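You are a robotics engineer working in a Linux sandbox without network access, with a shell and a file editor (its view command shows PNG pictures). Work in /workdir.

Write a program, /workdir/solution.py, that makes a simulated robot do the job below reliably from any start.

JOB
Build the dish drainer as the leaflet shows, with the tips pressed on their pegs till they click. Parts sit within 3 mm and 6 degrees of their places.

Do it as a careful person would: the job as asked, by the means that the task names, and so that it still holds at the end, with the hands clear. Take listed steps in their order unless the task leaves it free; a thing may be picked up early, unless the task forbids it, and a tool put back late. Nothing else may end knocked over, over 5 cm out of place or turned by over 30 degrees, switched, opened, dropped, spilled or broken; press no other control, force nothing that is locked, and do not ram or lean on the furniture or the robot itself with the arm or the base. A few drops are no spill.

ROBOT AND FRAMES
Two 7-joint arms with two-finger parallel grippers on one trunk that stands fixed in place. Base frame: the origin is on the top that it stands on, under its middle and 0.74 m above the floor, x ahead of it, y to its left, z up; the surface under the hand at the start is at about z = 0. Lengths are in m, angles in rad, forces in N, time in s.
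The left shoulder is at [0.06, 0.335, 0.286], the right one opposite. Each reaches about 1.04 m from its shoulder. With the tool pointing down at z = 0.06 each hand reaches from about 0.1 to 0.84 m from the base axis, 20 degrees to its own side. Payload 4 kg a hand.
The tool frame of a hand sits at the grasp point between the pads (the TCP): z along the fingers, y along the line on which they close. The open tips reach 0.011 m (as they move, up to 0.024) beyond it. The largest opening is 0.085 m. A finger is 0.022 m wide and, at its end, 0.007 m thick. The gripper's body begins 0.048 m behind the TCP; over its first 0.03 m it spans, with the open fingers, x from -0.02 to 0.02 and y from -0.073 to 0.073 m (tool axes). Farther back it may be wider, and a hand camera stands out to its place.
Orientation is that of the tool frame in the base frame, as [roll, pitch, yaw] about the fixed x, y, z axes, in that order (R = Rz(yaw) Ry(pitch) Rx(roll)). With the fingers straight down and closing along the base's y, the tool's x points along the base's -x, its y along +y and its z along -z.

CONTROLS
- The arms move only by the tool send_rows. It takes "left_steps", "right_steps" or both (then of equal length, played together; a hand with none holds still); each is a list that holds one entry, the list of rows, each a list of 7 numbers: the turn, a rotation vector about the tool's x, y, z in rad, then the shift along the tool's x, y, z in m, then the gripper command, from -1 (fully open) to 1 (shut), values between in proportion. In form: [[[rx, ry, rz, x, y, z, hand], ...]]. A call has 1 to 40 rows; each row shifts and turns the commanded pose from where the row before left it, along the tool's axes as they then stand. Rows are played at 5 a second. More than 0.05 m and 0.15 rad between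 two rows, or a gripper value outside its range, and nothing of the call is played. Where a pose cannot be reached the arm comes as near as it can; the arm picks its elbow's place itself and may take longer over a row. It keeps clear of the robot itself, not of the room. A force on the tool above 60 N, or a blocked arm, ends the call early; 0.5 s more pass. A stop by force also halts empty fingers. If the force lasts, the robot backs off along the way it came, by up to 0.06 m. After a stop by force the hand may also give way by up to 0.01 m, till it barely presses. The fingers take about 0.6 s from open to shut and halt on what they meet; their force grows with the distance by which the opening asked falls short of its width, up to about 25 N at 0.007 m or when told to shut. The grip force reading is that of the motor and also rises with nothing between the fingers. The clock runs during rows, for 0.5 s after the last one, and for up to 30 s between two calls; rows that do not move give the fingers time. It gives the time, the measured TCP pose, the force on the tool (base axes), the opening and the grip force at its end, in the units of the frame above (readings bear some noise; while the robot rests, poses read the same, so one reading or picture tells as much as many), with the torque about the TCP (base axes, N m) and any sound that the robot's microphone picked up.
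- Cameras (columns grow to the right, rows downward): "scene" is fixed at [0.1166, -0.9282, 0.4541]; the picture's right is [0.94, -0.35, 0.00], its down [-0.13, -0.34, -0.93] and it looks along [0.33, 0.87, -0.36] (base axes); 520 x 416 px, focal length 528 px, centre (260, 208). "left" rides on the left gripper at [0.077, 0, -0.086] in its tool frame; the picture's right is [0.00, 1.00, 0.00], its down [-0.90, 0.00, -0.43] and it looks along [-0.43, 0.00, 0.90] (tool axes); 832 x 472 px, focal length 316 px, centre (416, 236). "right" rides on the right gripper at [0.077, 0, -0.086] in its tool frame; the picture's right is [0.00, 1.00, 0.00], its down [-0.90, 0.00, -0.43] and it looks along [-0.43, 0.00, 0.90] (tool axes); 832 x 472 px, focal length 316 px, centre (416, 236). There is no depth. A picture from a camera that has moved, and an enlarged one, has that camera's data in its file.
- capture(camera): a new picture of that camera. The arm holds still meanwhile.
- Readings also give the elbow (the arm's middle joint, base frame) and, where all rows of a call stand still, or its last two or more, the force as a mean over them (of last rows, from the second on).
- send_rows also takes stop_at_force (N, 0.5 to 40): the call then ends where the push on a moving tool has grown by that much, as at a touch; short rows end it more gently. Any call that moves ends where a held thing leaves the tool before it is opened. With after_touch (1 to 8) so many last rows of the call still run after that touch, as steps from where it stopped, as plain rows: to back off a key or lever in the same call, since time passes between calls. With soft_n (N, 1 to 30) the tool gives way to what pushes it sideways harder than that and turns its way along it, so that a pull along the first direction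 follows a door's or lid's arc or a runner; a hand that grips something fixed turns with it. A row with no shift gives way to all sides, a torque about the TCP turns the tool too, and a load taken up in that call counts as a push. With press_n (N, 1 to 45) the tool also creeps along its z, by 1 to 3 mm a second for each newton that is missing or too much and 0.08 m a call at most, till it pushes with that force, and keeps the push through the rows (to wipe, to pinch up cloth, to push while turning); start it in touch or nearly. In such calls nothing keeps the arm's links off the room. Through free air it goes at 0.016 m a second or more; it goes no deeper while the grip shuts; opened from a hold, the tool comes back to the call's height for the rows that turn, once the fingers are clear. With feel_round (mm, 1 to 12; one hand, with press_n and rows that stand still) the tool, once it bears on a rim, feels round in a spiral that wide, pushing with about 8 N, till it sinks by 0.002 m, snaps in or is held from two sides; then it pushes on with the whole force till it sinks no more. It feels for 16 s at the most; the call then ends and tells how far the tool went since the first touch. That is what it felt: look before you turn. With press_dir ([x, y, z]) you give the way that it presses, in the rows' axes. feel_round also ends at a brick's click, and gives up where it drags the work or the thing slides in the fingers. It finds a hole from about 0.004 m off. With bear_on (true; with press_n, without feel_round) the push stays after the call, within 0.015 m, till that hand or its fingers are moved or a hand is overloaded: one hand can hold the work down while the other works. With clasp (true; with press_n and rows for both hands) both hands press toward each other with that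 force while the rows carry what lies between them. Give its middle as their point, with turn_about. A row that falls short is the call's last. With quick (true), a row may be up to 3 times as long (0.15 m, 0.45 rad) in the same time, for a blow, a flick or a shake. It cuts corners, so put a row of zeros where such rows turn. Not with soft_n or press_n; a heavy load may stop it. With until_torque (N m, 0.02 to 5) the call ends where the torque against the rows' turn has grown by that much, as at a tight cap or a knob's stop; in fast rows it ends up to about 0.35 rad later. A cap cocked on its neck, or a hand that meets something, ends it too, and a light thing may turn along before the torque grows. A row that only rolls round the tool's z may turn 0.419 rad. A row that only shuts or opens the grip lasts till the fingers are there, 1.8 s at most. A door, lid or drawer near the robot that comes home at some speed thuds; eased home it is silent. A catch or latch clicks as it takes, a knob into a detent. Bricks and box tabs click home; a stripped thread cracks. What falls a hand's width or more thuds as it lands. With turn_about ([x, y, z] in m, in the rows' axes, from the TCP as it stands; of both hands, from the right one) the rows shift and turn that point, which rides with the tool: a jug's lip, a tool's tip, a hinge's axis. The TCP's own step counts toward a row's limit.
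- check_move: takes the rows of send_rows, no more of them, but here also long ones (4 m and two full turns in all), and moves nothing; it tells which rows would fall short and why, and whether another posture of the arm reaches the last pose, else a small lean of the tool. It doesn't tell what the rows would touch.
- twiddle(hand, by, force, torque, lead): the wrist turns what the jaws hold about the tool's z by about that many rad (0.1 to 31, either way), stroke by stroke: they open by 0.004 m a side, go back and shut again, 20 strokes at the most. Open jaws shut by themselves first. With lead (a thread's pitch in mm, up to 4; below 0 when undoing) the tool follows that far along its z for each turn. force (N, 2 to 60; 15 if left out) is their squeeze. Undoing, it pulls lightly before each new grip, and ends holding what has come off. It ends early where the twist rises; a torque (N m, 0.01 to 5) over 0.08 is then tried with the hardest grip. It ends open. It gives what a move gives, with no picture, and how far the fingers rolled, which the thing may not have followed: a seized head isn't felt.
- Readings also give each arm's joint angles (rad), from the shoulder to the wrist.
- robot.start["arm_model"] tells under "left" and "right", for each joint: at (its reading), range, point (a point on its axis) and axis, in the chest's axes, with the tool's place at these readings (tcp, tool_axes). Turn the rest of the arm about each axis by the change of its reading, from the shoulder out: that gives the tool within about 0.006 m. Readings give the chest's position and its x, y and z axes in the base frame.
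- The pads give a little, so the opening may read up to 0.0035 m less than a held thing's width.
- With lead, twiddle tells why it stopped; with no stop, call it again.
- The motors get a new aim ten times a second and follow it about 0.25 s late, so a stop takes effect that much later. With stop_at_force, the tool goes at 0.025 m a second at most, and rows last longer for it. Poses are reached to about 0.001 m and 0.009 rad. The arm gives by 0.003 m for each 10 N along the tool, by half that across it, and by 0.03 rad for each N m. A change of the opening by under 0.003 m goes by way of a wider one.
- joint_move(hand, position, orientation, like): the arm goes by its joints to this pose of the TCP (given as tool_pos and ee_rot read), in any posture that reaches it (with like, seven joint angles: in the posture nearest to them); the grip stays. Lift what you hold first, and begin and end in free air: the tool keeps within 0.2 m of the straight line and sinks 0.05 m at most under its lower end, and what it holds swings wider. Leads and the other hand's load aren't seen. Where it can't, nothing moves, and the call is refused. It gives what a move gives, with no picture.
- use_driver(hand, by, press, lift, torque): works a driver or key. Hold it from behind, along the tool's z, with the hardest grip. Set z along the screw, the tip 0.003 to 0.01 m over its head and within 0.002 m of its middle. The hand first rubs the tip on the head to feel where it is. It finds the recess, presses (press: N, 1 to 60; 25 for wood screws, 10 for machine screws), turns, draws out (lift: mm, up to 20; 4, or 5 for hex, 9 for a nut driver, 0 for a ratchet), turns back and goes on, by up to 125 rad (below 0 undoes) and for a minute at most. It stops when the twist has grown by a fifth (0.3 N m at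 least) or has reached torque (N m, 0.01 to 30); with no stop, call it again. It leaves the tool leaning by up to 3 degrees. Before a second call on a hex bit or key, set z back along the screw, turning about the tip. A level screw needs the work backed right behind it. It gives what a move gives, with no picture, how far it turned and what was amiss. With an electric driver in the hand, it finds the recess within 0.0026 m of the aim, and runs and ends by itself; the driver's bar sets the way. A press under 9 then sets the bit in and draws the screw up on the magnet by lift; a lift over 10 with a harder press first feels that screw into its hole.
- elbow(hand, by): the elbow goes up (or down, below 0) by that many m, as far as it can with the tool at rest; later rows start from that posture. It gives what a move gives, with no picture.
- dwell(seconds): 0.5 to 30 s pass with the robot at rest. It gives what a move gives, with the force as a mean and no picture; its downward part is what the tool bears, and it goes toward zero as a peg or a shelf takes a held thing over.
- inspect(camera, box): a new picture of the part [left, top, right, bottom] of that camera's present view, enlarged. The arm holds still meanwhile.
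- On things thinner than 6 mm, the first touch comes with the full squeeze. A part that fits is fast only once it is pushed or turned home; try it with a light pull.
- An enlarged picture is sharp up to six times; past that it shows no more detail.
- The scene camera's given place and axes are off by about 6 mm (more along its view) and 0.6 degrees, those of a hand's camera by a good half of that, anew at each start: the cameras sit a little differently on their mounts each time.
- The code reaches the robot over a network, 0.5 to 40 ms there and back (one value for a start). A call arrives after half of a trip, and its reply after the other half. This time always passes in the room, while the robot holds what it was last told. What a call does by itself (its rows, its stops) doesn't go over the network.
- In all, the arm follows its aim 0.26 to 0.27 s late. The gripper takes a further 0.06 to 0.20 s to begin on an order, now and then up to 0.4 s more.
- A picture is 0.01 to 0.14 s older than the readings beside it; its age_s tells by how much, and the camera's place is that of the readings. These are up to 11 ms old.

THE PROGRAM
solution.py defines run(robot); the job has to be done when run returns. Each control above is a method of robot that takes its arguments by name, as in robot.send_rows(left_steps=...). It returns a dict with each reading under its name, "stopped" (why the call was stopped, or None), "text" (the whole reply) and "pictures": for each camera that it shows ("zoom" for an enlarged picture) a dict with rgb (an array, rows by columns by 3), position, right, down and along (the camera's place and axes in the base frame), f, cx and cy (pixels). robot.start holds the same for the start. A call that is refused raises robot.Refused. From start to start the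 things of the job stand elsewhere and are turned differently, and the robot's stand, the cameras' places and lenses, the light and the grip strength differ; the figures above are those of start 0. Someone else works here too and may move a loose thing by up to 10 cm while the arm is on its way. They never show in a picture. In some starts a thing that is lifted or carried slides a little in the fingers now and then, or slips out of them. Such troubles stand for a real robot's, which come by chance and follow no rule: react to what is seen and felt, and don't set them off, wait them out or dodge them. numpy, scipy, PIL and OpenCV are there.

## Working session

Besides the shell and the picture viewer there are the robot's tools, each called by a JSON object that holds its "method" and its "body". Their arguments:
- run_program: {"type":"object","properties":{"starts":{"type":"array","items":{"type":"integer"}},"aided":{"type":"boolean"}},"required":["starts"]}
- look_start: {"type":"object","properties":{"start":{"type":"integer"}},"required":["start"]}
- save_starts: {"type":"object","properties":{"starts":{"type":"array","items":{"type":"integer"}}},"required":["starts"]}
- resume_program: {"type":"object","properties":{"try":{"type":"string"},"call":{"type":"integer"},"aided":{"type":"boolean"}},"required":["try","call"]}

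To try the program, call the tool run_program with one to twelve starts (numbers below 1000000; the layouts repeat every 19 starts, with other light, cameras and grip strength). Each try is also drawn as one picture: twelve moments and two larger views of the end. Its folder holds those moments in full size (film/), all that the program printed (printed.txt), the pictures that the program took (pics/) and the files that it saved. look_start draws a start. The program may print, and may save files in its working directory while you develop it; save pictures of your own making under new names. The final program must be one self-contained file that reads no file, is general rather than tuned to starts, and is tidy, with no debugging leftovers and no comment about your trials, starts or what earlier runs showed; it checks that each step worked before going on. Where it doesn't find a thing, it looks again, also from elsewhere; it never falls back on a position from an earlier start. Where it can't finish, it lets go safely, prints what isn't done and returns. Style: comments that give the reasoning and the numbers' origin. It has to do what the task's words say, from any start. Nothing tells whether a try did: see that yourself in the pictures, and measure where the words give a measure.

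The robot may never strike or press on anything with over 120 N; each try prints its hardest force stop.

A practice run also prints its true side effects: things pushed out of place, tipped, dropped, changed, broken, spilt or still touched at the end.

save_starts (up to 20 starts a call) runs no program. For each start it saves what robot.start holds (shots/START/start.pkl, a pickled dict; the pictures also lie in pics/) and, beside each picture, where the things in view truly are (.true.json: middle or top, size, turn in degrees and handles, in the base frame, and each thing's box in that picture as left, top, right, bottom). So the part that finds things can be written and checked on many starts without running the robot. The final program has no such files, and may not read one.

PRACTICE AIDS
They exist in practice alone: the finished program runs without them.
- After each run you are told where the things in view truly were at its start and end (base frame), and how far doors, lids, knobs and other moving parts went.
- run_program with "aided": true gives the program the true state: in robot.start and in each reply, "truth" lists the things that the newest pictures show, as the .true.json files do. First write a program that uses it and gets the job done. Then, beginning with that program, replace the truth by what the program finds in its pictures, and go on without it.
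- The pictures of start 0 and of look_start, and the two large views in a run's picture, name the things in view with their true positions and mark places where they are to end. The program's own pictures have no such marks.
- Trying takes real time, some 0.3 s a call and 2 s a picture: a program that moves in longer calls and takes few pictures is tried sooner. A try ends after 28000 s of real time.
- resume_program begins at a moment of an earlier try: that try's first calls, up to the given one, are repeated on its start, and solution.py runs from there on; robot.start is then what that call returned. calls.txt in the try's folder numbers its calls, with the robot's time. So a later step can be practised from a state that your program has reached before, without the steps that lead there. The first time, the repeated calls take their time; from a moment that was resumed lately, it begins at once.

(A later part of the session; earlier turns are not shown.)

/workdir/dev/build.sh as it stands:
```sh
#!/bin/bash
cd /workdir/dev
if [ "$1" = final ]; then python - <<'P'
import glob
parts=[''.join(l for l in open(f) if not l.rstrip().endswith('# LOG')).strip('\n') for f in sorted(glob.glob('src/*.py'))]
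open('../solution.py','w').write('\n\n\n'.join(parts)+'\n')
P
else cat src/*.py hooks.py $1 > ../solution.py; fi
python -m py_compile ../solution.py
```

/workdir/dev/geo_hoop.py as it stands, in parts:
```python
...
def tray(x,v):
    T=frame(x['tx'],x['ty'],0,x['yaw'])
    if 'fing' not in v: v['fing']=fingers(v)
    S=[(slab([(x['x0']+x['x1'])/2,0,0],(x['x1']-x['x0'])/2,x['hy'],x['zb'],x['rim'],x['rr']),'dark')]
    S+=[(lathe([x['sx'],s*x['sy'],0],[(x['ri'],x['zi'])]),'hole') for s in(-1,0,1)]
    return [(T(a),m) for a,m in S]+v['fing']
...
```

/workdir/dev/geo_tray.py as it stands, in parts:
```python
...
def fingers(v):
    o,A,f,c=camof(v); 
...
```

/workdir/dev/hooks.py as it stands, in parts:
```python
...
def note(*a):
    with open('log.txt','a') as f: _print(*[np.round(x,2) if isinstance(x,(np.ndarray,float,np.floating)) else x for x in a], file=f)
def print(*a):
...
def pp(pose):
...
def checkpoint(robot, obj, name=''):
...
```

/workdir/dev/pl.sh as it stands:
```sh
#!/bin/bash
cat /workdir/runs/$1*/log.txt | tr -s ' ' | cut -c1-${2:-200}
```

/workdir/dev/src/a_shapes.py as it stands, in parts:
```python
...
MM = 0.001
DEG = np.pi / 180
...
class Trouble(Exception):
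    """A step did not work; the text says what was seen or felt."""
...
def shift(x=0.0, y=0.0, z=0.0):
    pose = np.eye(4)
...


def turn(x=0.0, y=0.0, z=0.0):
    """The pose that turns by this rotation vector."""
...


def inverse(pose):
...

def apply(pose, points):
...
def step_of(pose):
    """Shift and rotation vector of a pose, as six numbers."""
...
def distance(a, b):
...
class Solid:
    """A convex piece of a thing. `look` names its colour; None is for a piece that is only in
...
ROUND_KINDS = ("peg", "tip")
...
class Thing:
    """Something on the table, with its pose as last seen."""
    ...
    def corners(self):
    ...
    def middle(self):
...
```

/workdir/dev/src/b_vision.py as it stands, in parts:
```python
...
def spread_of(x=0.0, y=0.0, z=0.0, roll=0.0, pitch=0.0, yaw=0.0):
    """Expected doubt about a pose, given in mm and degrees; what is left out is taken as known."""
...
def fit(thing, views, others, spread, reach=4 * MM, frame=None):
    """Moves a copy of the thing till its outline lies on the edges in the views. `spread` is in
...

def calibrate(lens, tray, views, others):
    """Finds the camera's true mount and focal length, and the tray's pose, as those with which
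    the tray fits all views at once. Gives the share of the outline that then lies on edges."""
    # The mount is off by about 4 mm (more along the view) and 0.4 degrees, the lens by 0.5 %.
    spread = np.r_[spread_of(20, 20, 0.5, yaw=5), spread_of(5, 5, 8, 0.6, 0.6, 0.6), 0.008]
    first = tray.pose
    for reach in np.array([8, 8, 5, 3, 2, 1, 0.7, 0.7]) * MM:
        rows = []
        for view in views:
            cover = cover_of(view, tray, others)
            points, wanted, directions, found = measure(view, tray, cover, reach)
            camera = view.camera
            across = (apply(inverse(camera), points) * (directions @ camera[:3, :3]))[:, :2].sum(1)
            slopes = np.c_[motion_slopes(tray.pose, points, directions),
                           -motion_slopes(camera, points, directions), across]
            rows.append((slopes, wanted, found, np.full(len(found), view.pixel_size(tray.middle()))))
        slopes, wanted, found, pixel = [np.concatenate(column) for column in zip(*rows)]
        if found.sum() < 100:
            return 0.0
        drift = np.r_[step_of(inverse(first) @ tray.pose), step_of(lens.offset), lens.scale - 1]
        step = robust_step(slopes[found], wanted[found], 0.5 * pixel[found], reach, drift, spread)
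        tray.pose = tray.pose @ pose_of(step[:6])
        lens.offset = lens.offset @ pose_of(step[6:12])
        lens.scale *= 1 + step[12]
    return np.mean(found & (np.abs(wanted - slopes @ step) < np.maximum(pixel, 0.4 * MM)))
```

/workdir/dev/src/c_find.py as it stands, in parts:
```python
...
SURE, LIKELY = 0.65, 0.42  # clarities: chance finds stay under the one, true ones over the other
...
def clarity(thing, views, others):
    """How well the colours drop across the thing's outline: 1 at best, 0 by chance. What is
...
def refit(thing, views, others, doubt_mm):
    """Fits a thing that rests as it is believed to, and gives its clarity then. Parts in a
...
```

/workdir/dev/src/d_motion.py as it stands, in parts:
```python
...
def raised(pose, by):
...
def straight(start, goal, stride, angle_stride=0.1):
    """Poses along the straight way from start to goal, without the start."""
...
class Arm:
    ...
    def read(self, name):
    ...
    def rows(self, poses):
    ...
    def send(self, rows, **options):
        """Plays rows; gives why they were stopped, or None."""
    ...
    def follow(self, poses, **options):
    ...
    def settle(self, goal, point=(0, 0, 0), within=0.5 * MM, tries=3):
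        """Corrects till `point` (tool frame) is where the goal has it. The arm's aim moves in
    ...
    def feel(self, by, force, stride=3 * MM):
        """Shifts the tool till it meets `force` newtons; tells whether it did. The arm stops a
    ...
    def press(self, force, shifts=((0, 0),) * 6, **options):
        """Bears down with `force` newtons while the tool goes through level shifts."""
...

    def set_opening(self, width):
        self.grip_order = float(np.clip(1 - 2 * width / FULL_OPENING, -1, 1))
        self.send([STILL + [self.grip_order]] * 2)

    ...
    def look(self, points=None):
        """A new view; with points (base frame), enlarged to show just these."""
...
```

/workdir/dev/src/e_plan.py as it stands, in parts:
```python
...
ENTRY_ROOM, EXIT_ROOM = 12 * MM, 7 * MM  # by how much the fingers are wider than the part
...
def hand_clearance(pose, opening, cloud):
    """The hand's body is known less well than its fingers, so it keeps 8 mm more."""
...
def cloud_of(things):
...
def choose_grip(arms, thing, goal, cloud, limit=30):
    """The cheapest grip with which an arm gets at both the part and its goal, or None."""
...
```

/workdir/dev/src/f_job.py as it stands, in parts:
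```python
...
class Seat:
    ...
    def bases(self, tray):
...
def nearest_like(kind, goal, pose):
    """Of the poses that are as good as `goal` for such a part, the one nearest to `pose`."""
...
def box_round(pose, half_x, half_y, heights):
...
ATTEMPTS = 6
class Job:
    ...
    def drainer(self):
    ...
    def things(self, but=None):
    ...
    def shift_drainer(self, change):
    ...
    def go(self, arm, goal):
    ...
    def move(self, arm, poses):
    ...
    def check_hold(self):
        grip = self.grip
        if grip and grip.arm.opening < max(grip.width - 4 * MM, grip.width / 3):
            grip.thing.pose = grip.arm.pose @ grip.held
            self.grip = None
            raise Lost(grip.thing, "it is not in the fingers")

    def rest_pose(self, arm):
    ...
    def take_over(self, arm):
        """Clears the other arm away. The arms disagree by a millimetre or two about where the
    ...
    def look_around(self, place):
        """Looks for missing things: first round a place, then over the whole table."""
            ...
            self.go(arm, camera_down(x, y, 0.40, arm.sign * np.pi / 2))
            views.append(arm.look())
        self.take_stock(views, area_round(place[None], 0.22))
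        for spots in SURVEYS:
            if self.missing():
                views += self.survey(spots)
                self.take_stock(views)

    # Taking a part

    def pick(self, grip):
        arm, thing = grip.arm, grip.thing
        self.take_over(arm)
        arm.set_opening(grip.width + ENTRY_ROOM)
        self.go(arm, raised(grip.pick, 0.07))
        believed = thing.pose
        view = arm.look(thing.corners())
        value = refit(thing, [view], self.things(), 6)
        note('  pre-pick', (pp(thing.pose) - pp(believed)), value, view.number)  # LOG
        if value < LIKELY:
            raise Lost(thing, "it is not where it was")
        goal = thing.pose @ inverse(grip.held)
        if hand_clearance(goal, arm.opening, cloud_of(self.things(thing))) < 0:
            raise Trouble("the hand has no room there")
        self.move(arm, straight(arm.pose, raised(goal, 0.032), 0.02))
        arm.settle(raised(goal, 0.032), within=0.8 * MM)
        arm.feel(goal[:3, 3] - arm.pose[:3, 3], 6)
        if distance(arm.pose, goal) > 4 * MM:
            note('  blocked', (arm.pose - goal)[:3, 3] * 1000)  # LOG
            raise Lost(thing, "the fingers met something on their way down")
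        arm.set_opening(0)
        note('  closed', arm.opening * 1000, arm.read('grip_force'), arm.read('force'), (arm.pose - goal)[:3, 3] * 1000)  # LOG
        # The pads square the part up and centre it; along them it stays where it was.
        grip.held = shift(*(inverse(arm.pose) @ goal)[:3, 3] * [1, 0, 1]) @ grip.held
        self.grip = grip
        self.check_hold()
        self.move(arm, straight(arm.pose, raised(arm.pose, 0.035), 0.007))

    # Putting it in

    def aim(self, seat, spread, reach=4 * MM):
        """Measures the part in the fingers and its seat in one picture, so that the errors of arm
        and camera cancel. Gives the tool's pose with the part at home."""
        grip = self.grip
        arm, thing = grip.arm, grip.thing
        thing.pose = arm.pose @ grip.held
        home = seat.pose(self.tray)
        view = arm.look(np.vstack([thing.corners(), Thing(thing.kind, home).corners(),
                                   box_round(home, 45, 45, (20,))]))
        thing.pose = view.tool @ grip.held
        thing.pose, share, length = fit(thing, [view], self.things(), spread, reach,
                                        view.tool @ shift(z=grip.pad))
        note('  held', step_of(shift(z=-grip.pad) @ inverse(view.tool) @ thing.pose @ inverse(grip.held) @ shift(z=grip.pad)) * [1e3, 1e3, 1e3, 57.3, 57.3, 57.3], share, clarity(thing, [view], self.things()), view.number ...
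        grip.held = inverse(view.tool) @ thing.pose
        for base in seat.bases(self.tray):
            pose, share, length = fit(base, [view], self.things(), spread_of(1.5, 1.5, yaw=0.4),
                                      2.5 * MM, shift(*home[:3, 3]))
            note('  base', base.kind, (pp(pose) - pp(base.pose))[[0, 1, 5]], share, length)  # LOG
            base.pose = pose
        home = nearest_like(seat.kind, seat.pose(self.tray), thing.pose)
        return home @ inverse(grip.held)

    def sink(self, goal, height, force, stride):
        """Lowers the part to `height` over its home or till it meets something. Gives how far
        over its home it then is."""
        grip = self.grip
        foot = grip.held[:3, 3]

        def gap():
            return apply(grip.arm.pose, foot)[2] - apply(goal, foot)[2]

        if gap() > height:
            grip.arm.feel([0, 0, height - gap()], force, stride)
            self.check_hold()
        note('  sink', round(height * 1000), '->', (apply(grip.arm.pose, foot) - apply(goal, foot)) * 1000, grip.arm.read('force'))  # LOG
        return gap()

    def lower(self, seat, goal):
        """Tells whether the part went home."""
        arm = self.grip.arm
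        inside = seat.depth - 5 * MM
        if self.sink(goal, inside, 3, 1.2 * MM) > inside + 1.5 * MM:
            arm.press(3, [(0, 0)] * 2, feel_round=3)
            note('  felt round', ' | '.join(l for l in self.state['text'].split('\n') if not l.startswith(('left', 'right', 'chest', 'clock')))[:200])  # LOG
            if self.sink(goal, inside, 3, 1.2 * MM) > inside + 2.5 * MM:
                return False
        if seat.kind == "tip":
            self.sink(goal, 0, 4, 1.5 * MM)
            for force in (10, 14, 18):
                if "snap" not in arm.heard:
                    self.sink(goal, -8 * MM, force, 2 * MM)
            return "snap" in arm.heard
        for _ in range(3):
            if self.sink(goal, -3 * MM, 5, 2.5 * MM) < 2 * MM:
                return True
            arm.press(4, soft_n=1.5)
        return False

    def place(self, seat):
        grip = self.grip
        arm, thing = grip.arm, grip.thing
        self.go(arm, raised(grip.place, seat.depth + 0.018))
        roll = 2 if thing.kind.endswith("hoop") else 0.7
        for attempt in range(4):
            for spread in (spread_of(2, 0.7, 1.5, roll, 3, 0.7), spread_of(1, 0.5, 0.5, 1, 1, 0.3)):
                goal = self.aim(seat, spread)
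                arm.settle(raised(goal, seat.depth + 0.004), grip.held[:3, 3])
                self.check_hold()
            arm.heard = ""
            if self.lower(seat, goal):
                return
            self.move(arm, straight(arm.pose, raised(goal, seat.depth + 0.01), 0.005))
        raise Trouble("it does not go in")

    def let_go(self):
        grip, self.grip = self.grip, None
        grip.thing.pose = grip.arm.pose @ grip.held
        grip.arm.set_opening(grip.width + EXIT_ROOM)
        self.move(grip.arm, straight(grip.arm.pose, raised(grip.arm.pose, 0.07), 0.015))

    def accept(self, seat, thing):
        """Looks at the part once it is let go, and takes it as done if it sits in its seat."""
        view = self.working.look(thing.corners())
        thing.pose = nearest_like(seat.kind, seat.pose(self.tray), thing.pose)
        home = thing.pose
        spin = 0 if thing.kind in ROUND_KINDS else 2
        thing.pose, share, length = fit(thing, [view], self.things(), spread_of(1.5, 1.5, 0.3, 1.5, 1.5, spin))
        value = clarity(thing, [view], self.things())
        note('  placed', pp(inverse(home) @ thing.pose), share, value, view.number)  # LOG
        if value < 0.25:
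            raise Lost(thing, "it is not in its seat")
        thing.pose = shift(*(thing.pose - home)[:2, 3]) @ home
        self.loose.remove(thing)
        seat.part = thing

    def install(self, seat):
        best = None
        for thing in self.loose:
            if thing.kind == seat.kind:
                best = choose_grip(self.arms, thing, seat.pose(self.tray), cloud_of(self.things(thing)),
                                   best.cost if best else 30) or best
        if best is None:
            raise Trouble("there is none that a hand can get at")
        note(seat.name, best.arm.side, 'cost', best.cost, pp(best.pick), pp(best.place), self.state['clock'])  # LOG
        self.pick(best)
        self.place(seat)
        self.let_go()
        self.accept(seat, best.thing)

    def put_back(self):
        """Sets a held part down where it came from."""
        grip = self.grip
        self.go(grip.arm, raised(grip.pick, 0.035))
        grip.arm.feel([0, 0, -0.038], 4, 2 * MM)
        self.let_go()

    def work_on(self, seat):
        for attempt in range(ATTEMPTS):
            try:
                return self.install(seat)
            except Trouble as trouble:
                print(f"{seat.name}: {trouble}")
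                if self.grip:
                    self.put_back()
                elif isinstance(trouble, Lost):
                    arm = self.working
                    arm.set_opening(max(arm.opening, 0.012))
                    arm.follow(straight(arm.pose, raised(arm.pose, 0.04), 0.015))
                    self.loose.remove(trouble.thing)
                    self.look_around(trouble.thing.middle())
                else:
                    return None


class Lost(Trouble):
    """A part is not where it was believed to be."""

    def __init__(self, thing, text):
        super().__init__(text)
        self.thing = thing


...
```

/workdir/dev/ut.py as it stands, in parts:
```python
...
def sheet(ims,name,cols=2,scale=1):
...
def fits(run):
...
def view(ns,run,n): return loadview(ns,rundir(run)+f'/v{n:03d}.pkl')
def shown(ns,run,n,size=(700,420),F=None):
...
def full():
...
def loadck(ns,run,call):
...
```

```bash
cd /workdir/dev; python -c "
from ut import *
ns=full()
F=fits('015_start103')
sheet([shown(ns,'015_start103',n,F=F) for n in (28,32,33,34)],'o')
"
```

```text
(no output)
```

View /workdir/tmp/o.png

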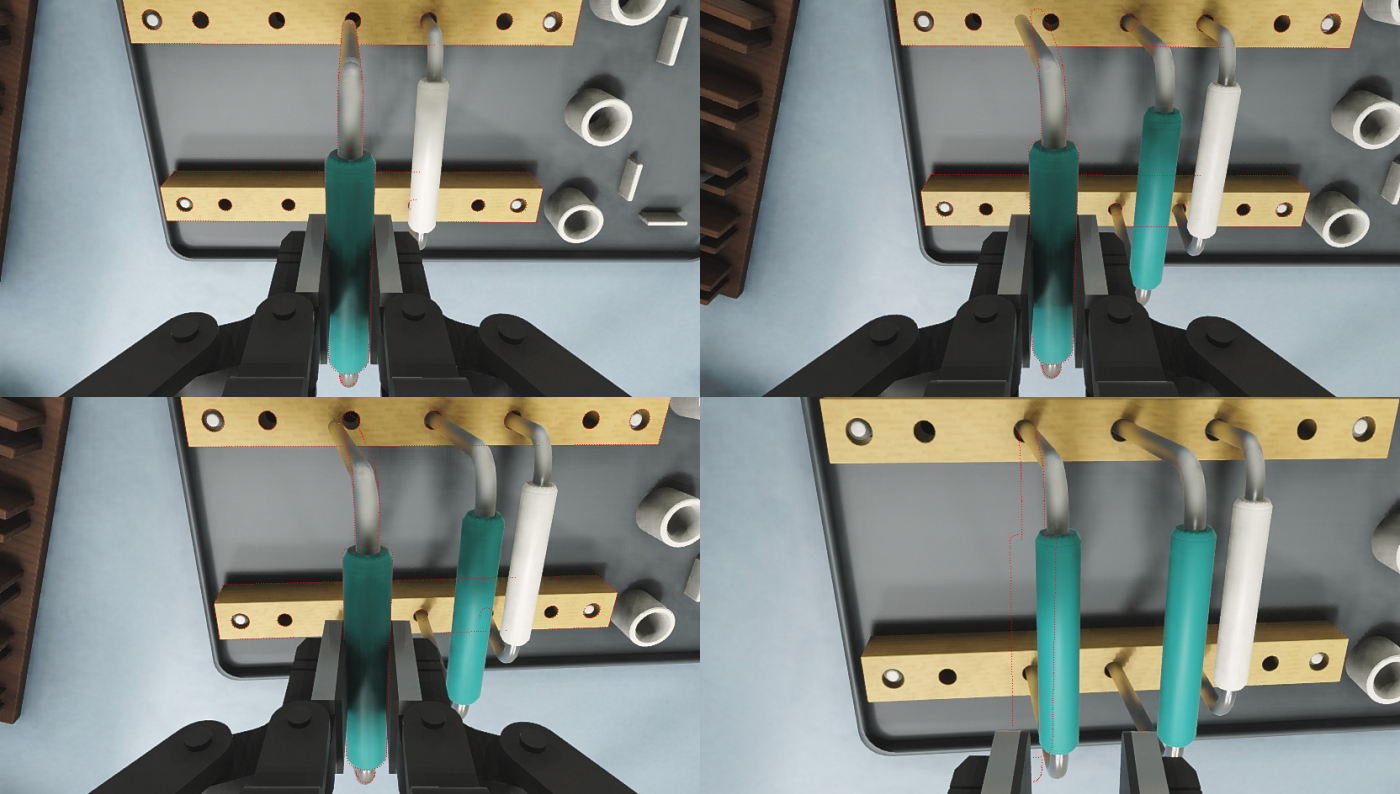

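```bash
cd /workdir/dev; cat > ../tmp/t9.py <<'E'
import sys,time,itertools
sys.path.insert(0,'/workdir/dev')
from ut import *
ns=full(); globals().update({k:v for k,v in ns.items() if k not in ('view','print')})
run='015_start103'
F=fits(run)
for n in (32,33):
    f=[f for f in F if f['views']==[n]][0]
    v=view(ns,run,n); others=[Thing(*o) for o in f['others'] if o[0]!='robot']
    fr=f['frame']
    for r in (-12,-6,0,6,12):
        t0=time.time()
        p,s,l=fit(Thing(f['kind'],fr@turn(x=r*DEG)@inverse(fr)@f['start']),[v],others,spread_of(4,.5,4,4,4,.5),4*MM,fr)
        print(n,r,step_of(inverse(fr)@p@inverse(f['start'])@fr)*[1e3,1e3,1e3,57.3,57.3,57.3],round(s,2),round(l,3),round(time.time()-t0,2))
E
python ../tmp/t9.py; for r in 101 102 103 104; do echo $r; ./pl.sh 015_start$r | grep -A1 -E "^ closed" | grep held | awk '{printf "%s;", $0} END {print ""}' | sed 's/ held //g'; done
```

```text
32 -12 [  0.7394  -0.2169   2.2387 -14.1597   0.6934   0.2719] 0.5 0.29 0.24
32 -6 [ 0.3932 -0.2742  2.9747 -2.1088 -0.239   0.0853] 0.65 0.281 0.22
32 0 [ 0.3872 -0.2086  2.9438  7.9951 -0.3595  0.1605] 0.79 0.289 0.23
32 6 [-0.3502 -0.2217  2.9756  5.5662  1.078   0.0508] 0.7 0.286 0.23
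32 12 [ 0.6022 -0.2022  2.6292  8.2893 -0.0942  0.1478] 0.8 0.289 0.21
33 -12 [-0.9138 -0.1554  0.749  -5.0044  0.2723  0.0977] 0.62 0.282 0.19
33 -6 [-0.9576 -0.0709  1.4878 -0.7581 -1.2285 -0.0284] 0.68 0.282 0.18
33 0 [-0.5798  0.1063  1.1994  3.7481 -1.503   0.0359] 0.81 0.288 0.21
33 6 [-0.5362  0.1067  1.1239  3.8756 -1.4072  0.0497] 0.81 0.288 0.18
33 12 [ 1.0148  0.1016  0.1679  7.0579 -2.2535  0.2822] 0.65 0.288 0.22
101
[-0.42 0.18 -1.32 0.05 0.06 -0.15] 0.97 0.94 16;[ 1.22 0.37 -0.51 0.1 0.68 0.27] 0.94 0.94 24;[-0.04 0.18 -1.36 0.71 -0.42 0.03] 0.74 0.37 28;[-0.45 0.09 -1.1 0.23 -0. 0.02] 0.84 0.77 32;[-0.32 0.13 -0.83 0.05 -0.08 0.02] 0.85 0.77 36;[ 0.92 0.32 -0.29 0.19 -0.37 0.04] 0.82 0.65 43;[ 0.47 0.36 -0.43 0.23 -0.54 -0. ] 0.75 0.63 47;[ 0.21 0.35 -0.5 0.14 -0.69 -0. ] 0.72 0.63 51;[ 0.98 0.37 0.03 -0.03 0.43 0. ] 0.73 0.49 55;[ 0.46 0.34 -0.14 0.05 0.06 -0. ] 0.75 0.42 59;[ 0.18 0.28 0.08 0.03 0.77 -0.01] 0.61 0.36 63;[ 1.1 0.4 -0.68 -0.04 -0.18 0.07] 0.96 0.53 67;[ 0.35 0.26 0.28 -0.03 0.53 -0.07] 0.75 0.8 71;[ 0.53 0.3 0.33 -0. 0.51 -0.18] 0.86 0.8 75;
102
[ 0.42 0.57 -0.61 0.1 0.08 -0.03] 0.96 0.94 16;[-0.83 0.66 -0.86 0.1 0.22 0.24] 0.96 0.95 20;[-0.31 0.64 -0.1 0.76 -0.16 0.02] 0.7 0.79 28;[-0.27 0.62 -0.33 -0.24 -0.07 0.08] 0.82 0.79 32;[-0.09 0.58 -0.15 -1.75 0.45 -0.07] 0.82 0.79 36;[-0.34 0.5 -0.78 -0.12 -0.72 0.03] 0.77 0.66 40;[-0.42 0.5 -0.71 0.13 -0.9 0.02] 0.88 0.78 44;[-0.43 0.3 -0.57 -0.36 -0.95 0.03] 0.95 0.82 48;[-0.96 0.56 -0.3 0.06 -0.25 -0.01] 0.74 0.41 52;[-1.17 0.56 0.26 -0.22 0.33 0.07] 0.77 0.54 56;[-1. 0.52 -0.05 -0.01 0.73 0.01] 0.65 0.4 60;[ 0.17 0.59 -0.6 -0.18 -0.19 0.05] 0.93 0.39 64;[-0.74 0.45 -0.23 -0.04 -0.26 0.1 ] 0.85 0.81 68;[-0.52 0.5 -0. -0.01 0.07 -0.07] 0.83 0.79 72;
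103
[1.06 0.66 0.02 0.09 0.14 0.09] 0.95 0.93 16;[ 0.3 -0.26 -0.72 -0.03 0.18 -0.17] 0.95 0.94 20;[ 0.68 -0.16 -1.13 -0.97 1.1 0.27] 0.78 0.46 24;[-0.16 -0.23 -0.2 0.61 0.55 0.16] 0.77 0.81 28;[ 1.08 -0.21 1.75 4.11 0.93 0.04] 0.64 0.8 32;[ 0.46 -0.15 -0.49 -0.5 0.32 0.13] 0.81 0.81 36;[ 0.57 -0.19 -0.98 0.81 0.03 0.05] 0.75 0.52 40;[ 1.21 0.41 -0.08 0.07 -0.9 0.03] 0.85 0.72 44;[ 0.76 0.36 -0.04 0.17 -0.67 0.02] 0.97 0.86 48;[ 1.02 0.57 -0.16 0.2 -1.57 -0.05] 0.71 0.73 52;[ 0.78 0.56 0.38 -0.05 -0.51 0.01] 0.74 0.58 60;[-1.06 0.54 0.47 0.09 0.33 -0.02] 0.71 0.52 64;[-0.61 0.44 -0.09 -0.02 0.77 0. ] 0.95 0.33 68;[ 0.02 0.65 -0.08 -0.11 -0.08 0.05] 0.92 0.56 72;[ 0.68 0.65 0.57 -0.01 -0.13 -0.57] 0.81 0.79 76;[ 0.9 0.42 0.49 0.19 -0.18 0.17] 0.79 0.8 80;
104
```

```bash
cd /workdir/dev; cp -r src ../tmp/src_v1; python - <<'E'
import re
s=open('src/b_vision.py').read()
s=s.replace('''def calibrate(lens, tray, views, others):''','''def best_fit(thing, views, others, spread, frame, starts):
    """Fits from several starting poses (changes in the axes of `frame`) and keeps the fit with
    the most outline on edges. The first start is the likeliest, so another must be clearly better."""
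    results = [fit(Thing(thing.kind, frame @ start @ inverse(frame) @ thing.pose), views, others,
                   spread, frame=frame) for start in starts]
    worth = np.array([(share - 0.4) * length for _, share, length in results])
    worth[0] += 0.04 * results[0][2]
    return results[worth.argmax()]


def calibrate(lens, tray, views, others):''')
open('src/b_vision.py','w').write(s)

s=open('src/d_motion.py').read()
s=s.replace('''    def set_opening(self, width):''','''    def twist(self, torque):
        """Turns about the vertical by up to 3 degrees, till it meets this torque."""
        pose = self.pose
        poses = [shift(*pose[:3, 3]) @ turn(z=k * 0.25 * DEG) @ shift(*-pose[:3, 3]) @ pose
                 for k in range(1, 13)]
        self.send(self.rows(poses), until_torque=torque)

    def set_opening(self, width):''')
open('src/d_motion.py','w').write(s)

s=open('src/f_job.py').read()
a=s.index('    # Taking a part'); b=s.index('class Lost(Trouble)')
new='''    # Taking a part

    def take(self, grip):
        """Brings the fingers round a part and shuts them. Someone may move the part meanwhile,
        so it is looked at from above and once more between the fingers."""
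        arm, thing = grip.arm, grip.thing
        self.take_over(arm)
        arm.set_opening(grip.width + ENTRY_ROOM)
        self.go(arm, raised(grip.pick, 0.07))
        believed = thing.pose  # LOG
        view = arm.look(thing.corners())
        value = refit(thing, [view], self.things(), 6)
        note('  pre-pick', (pp(thing.pose) - pp(believed)), value, view.number)  # LOG
        if value < LIKELY:
            raise Lost(thing, "it is not where it was")
        goal = thing.pose @ inverse(grip.held)
        if hand_clearance(goal, arm.opening, cloud_of(self.things(thing))) < 0:
            raise Trouble("the hand has no room there")
        self.move(arm, straight(arm.pose, raised(goal, 0.032), 0.02))
        arm.settle(raised(goal, 0.032), within=0.8 * MM)
        arm.feel(goal[:3, 3] - arm.pose[:3, 3], 6)
        if distance(arm.pose, goal) > 4 * MM:
            note('  blocked', (arm.pose - goal)[:3, 3] * 1000)  # LOG
            raise Lost(thing, "the fingers met something on their way down")
        view = arm.look(thing.corners())
        pose, share, length = fit(thing, [view], self.things(), spread_of(1.5, 1.5, 0.5, 1, 1, 1))
        note('  between', (pp(pose) - pp(thing.pose)), share, length, clarity(Thing(thing.kind, pose), [view], self.things(thing)), view.number)  # LOG
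        if share < 0.4:
            raise Lost(thing, "it is not between the fingers")
        arm.set_opening(0)
        note('  closed', arm.opening * 1000, arm.read('grip_force'), arm.read('force'), (arm.pose - goal)[:3, 3] * 1000)  # LOG
        # The pads square the part up and centre it; along them it stays where it was.
        grip.held = shift(*(inverse(arm.pose) @ goal)[:3, 3] * [1, 0, 1]) @ grip.held
        self.grip = grip
        self.check_hold()

    # Putting it in

    def measure_held(self, view, search):
        """Finds the part in the fingers. Between flat pads it can slide and pitch, and a hoop
        can also roll on its round sleeve; `search` is for when it may have done so."""
        grip = self.grip
        thing = grip.thing
        thing.pose = view.tool @ grip.held
        pads = view.tool @ shift(z=grip.pad)
        up = pads[:3, :3].T @ thing.pose[:3, 2]
        pads = pads @ turn(y=np.arctan2(up[0], up[2]))  # y across the pads, z up the part
        rolls = (0, -5, 5, -10, 10) if thing.kind.endswith("hoop") else (0,)
        starts = [np.eye(4)] + [shift(z=-4 * MM) @ turn(roll * DEG, pitch * DEG)
                                for roll in rolls for pitch in (0, -8, 8) if search]
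        spread = spread_of(2, 0.7, 2, 3 if len(rolls) > 1 else 0.7, 3.5, 0.7) * (1 if search else 0.6)
        pose, share, length = best_fit(thing, [view], self.things(), spread, pads, starts)
        change = step_of(inverse(pads) @ pose @ inverse(thing.pose) @ pads)
        note('  held', change * [1e3, 1e3, 1e3, 57.3, 57.3, 57.3], share, length, view.number, '!!' if np.abs(change / spread_of(2, 2, 2, 2.5, 2.5, 2.5)).max() > 1 else '')  # LOG
        thing.pose = pose
        grip.held = inverse(view.tool) @ pose
        return share

    def check_drainer(self, view):
        """Follows the drainer if it was pushed a little; tells whether it is there."""
        whole = Thing("drainer", self.tray.pose, [
            Solid(apply(inverse(self.tray.pose) @ thing.pose, solid.points) / MM, solid.look)
            for thing in self.drainer() for solid in thing.shape if solid.stuff != "steel"])
        others = [thing for thing in self.things() if thing not in self.drainer()]
        pose, share, length = fit(whole, [view], others, spread_of(3, 3, yaw=1), 5 * MM)
        note('  drainer', (pp(pose) - pp(whole.pose))[[0, 1, 5]], share, length)  # LOG
        if share > 0.4:
            self.shift_drainer(pose @ inverse(whole.pose))
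        return share > 0.4 or length < 0.15

    def goal_for(self, seat):
        """The tool's pose with the held part at home."""
        grip = self.grip
        return nearest_like(seat.kind, seat.pose(self.tray), grip.thing.pose) @ inverse(grip.held)

    def aim(self, seat):
        """Measures the part in the fingers and its seat in one enlarged picture, so that the
        errors of arm and camera cancel, and puts the part 4 mm over the seat's mouth."""
        grip = self.grip
        arm, thing = grip.arm, grip.thing
        for attempt in range(3):
            before = self.goal_for(seat)
            thing.pose = arm.pose @ grip.held
            home = seat.pose(self.tray)
            view = arm.look(np.vstack([thing.corners(), Thing(thing.kind, home).corners(),
                                       box_round(home, 45, 45, (20,))]))
            if self.measure_held(view, False) < 0.7:
                self.measure_held(view, True)
            for base in seat.bases(self.tray):
                pose, share, length = fit(base, [view], self.things(), spread_of(1.5, 1.5, yaw=0.4),
                                          2.5 * MM, shift(*home[:3, 3]))
                note('  base', base.kind, (pp(pose) - pp(base.pose))[[0, 1, 5]], share, length)  # LOG
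                if share > 0.6:
                    base.pose = pose
            goal = self.goal_for(seat)
            arm.settle(raised(goal, seat.depth + 0.004), grip.held[:3, 3])
            self.check_hold()
            if distance(goal, before) < 2 * MM:
                break
        return goal

    def sink(self, goal, height, force, stride):
        """Lowers the part to `height` over its home or till it meets something. Gives how far
        over its home it then is."""
        grip = self.grip
        foot = grip.held[:3, 3]

        def gap():
            return apply(grip.arm.pose, foot)[2] - apply(goal, foot)[2]

        if gap() > height:
            grip.arm.feel([0, 0, height - gap()], force, stride)
            self.check_hold()
        note('  sink', round(height * 1000), '->', (apply(grip.arm.pose, foot) - apply(goal, foot)) * 1000, grip.arm.read('force'))  # LOG
        return gap()

    def enter(self, seat, goal):
        """Tells whether the part went 5 mm into its seat."""
        inside = seat.depth - 5 * MM
        if self.sink(goal, inside, 3, 1.2 * MM) < inside + 1.5 * MM:
            return True
        self.grip.arm.press(3, [(0, 0)] * 2, feel_round=3)
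        note('  felt round !!', ' | '.join(l for l in self.state['text'].split('\\n') if not l.startswith(('left', 'right', 'chest', 'clock')))[:200])  # LOG
        return self.sink(goal, inside, 3, 1.2 * MM) < inside + 2.5 * MM

    def push_home(self, seat, goal):
        """Tells whether the part came down to its place, or a tip clicked."""
        arm = self.grip.arm
        if seat.kind == "tip":
            self.sink(goal, 0, 4, 1.5 * MM)
            for force in (10, 14, 18):
                if "snap" not in arm.heard:
                    self.sink(goal, -8 * MM, force, 2 * MM)
            return "snap" in arm.heard
        # The arm drifts sideways under load, so the last bit is taken slowly and lightly.
        for _ in range(3):
            if self.sink(goal, 3 * MM, 5, 2.5 * MM) < 4.5 * MM \\
                    and self.sink(goal, -2 * MM, 2.5, 1 * MM) < 2.5 * MM:
                break
            note('  stuck !!')  # LOG
            arm.press(4, soft_n=1.5)
        else:
            return False
        if seat.kind.endswith("hoop"):
            # The holes' play lets a hoop lean by 4 degrees. A slight twist lays its legs along
            # the holes' walls, and it then stays upright.
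            arm.twist(0.12)
        return True

    def place(self, seat):
        grip = self.grip
        arm = grip.arm
        self.go(arm, raised(grip.place, seat.depth + 0.04))
        for attempt in range(4):
            view = arm.look()
            self.measure_held(view, True)
            if not self.check_drainer(view):
                note('  DRAINER? !!')  # LOG
            self.move(arm, straight(arm.pose, raised(self.goal_for(seat), seat.depth + 0.008), 0.012, 0.05))
            goal = self.aim(seat)
            note('  room', hand_clearance(goal, grip.width + EXIT_ROOM, cloud_of(self.things(grip.thing))) * 1000)  # LOG
            arm.heard = ""
            if self.enter(seat, goal) and self.push_home(seat, goal):
                return
            note('  again !!')  # LOG
            self.move(arm, straight(arm.pose, raised(arm.pose, goal[2, 3] + seat.depth + 0.03 - arm.pose[2, 3]), 0.005))
        raise Trouble("it does not go in")

    def let_go(self):
        grip, self.grip = self.grip, None
        grip.thing.pose = grip.arm.pose @ grip.held
        grip.arm.set_opening(grip.width + EXIT_ROOM)
        self.move(grip.arm, straight(grip.arm.pose, raised(grip.arm.pose, 0.07), 0.015))

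    def misfit(self, seat, thing, views):
        """Finds a part in its seat and gives how far its middle is from its place."""
        home = nearest_like(seat.kind, seat.pose(self.tray), thing.pose)
        spin = 0 if thing.kind in ROUND_KINDS else 2
        rolls = (0, -3, 3) if thing.kind.endswith("hoop") else (0,)
        others = self.things(thing)
        pose, share, length = best_fit(Thing(thing.kind, home), views, others, spread_of(1, 1, 0.7, 2, 1, spin),
                                       home @ shift(z=seat.depth / 2), [turn(x=r * DEG) for r in rolls])
        value = clarity(Thing(thing.kind, pose), views, others)
        miss = np.linalg.norm(Thing(thing.kind, pose).middle() - Thing(thing.kind, home).middle())
        note('  placed', pp(inverse(home) @ pose), 'miss', miss * 1000, share, value, views[0].number, '!!' if miss > 2 * MM else '')  # LOG
        if value < 0.25 or share < 0.5:
            raise Lost(thing, "it is not in its seat")
        thing.pose = pose if len(rolls) > 1 or miss > 2 * MM else shift(*(pose - home)[:2, 3]) @ home
        return miss

    def grip_for(self, seat, things):
        best = None
        for thing in things:
            best = choose_grip(self.arms, thing, seat.pose(self.tray), cloud_of(self.things(thing)),
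                               best.cost if best else 30) or best
        if best is None:
            raise Trouble("there is none that a hand can get at")
        note(seat.name, best.arm.side, 'cost', best.cost, pp(best.pick), pp(best.place), self.state['clock'])  # LOG
        return best

    def correct(self, seat, thing):
        """Takes hold of a part that stands badly in its seat and pushes it home again."""
        grip = self.grip_for(seat, [thing])
        self.take(grip)
        goal = self.goal_for(seat)
        grip.arm.settle(raised(goal, max(grip.arm.pose[2, 3] - goal[2, 3], 2 * MM)), (0, 0, grip.pad))
        self.push_home(seat, goal)
        self.let_go()

    def install(self, seat):
        grip = self.grip_for(seat, [thing for thing in self.loose if thing.kind == seat.kind])
        arm, thing = grip.arm, grip.thing
        self.take(grip)
        self.move(arm, straight(arm.pose, raised(arm.pose, 0.035), 0.007))
        self.place(seat)
        self.let_go()
        for attempt in range(3):
            if self.misfit(seat, thing, [self.working.look(thing.corners())]) < 2 * MM or attempt == 2:
                break
            self.correct(seat, thing)
        self.loose.remove(thing)
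        seat.part = thing

    def put_back(self):
        """Sets a held part down where it came from."""
        grip = self.grip
        self.go(grip.arm, raised(grip.pick, 0.035))
        grip.arm.feel([0, 0, -0.038], 4, 2 * MM)
        self.let_go()

    def work_on(self, seat):
        for attempt in range(ATTEMPTS):
            try:
                return self.install(seat)
            except Trouble as trouble:
                print(f"{seat.name}: {trouble}")
                checkpoint(self.working.robot, self, 'trouble')  # LOG
                if self.grip:
                    self.put_back()
                elif isinstance(trouble, Lost):
                    arm = self.working
                    arm.set_opening(max(arm.opening, 0.012))
                    arm.follow(straight(arm.pose, raised(arm.pose, 0.04), 0.015))
                    self.loose.remove(trouble.thing)
                    self.look_around(trouble.thing.middle())
                else:
                    return None


'''
s=s[:a]+new+s[b:]
s=s.replace('''            grip.thing.pose = grip.arm.pose @ grip.held
            self.grip = None
''','''            grip.thing.pose = grip.arm.pose @ grip.held
            note('  DROPPED !!', pp(grip.thing.pose), grip.arm.opening, self.state['clock'])  # LOG
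            self.grip = None
''')
open('src/f_job.py','w').write(s)
E
./build.sh; grep -n "number" hooks.py; python - <<'E'
import sys; sys.path.insert(0,'/workdir/dev')
from ut import *
import time
ns=full(); globals().update({k:v for k,v in ns.items() if k not in ('view','print')})
job=loadck(ns,'015_start103',348)
v=view(ns,'015_start103',78); v.number=78
t=time.time(); print(job.check_drainer(v), time.time()-t)
E
```

```text
12:    v.number = _count[0]
37:        pickle.dump(dict(kind=thing.kind, start=thing.pose, views=[v.number for v in views], others=[(o.kind, o.pose) for o in others if o is not thing], spread=spread, reach=reach, frame=frame, result=r), f)
  drainer [ 0.2   0.27 -0.17] 0.91 0.46
True 0.5672953128814697
```

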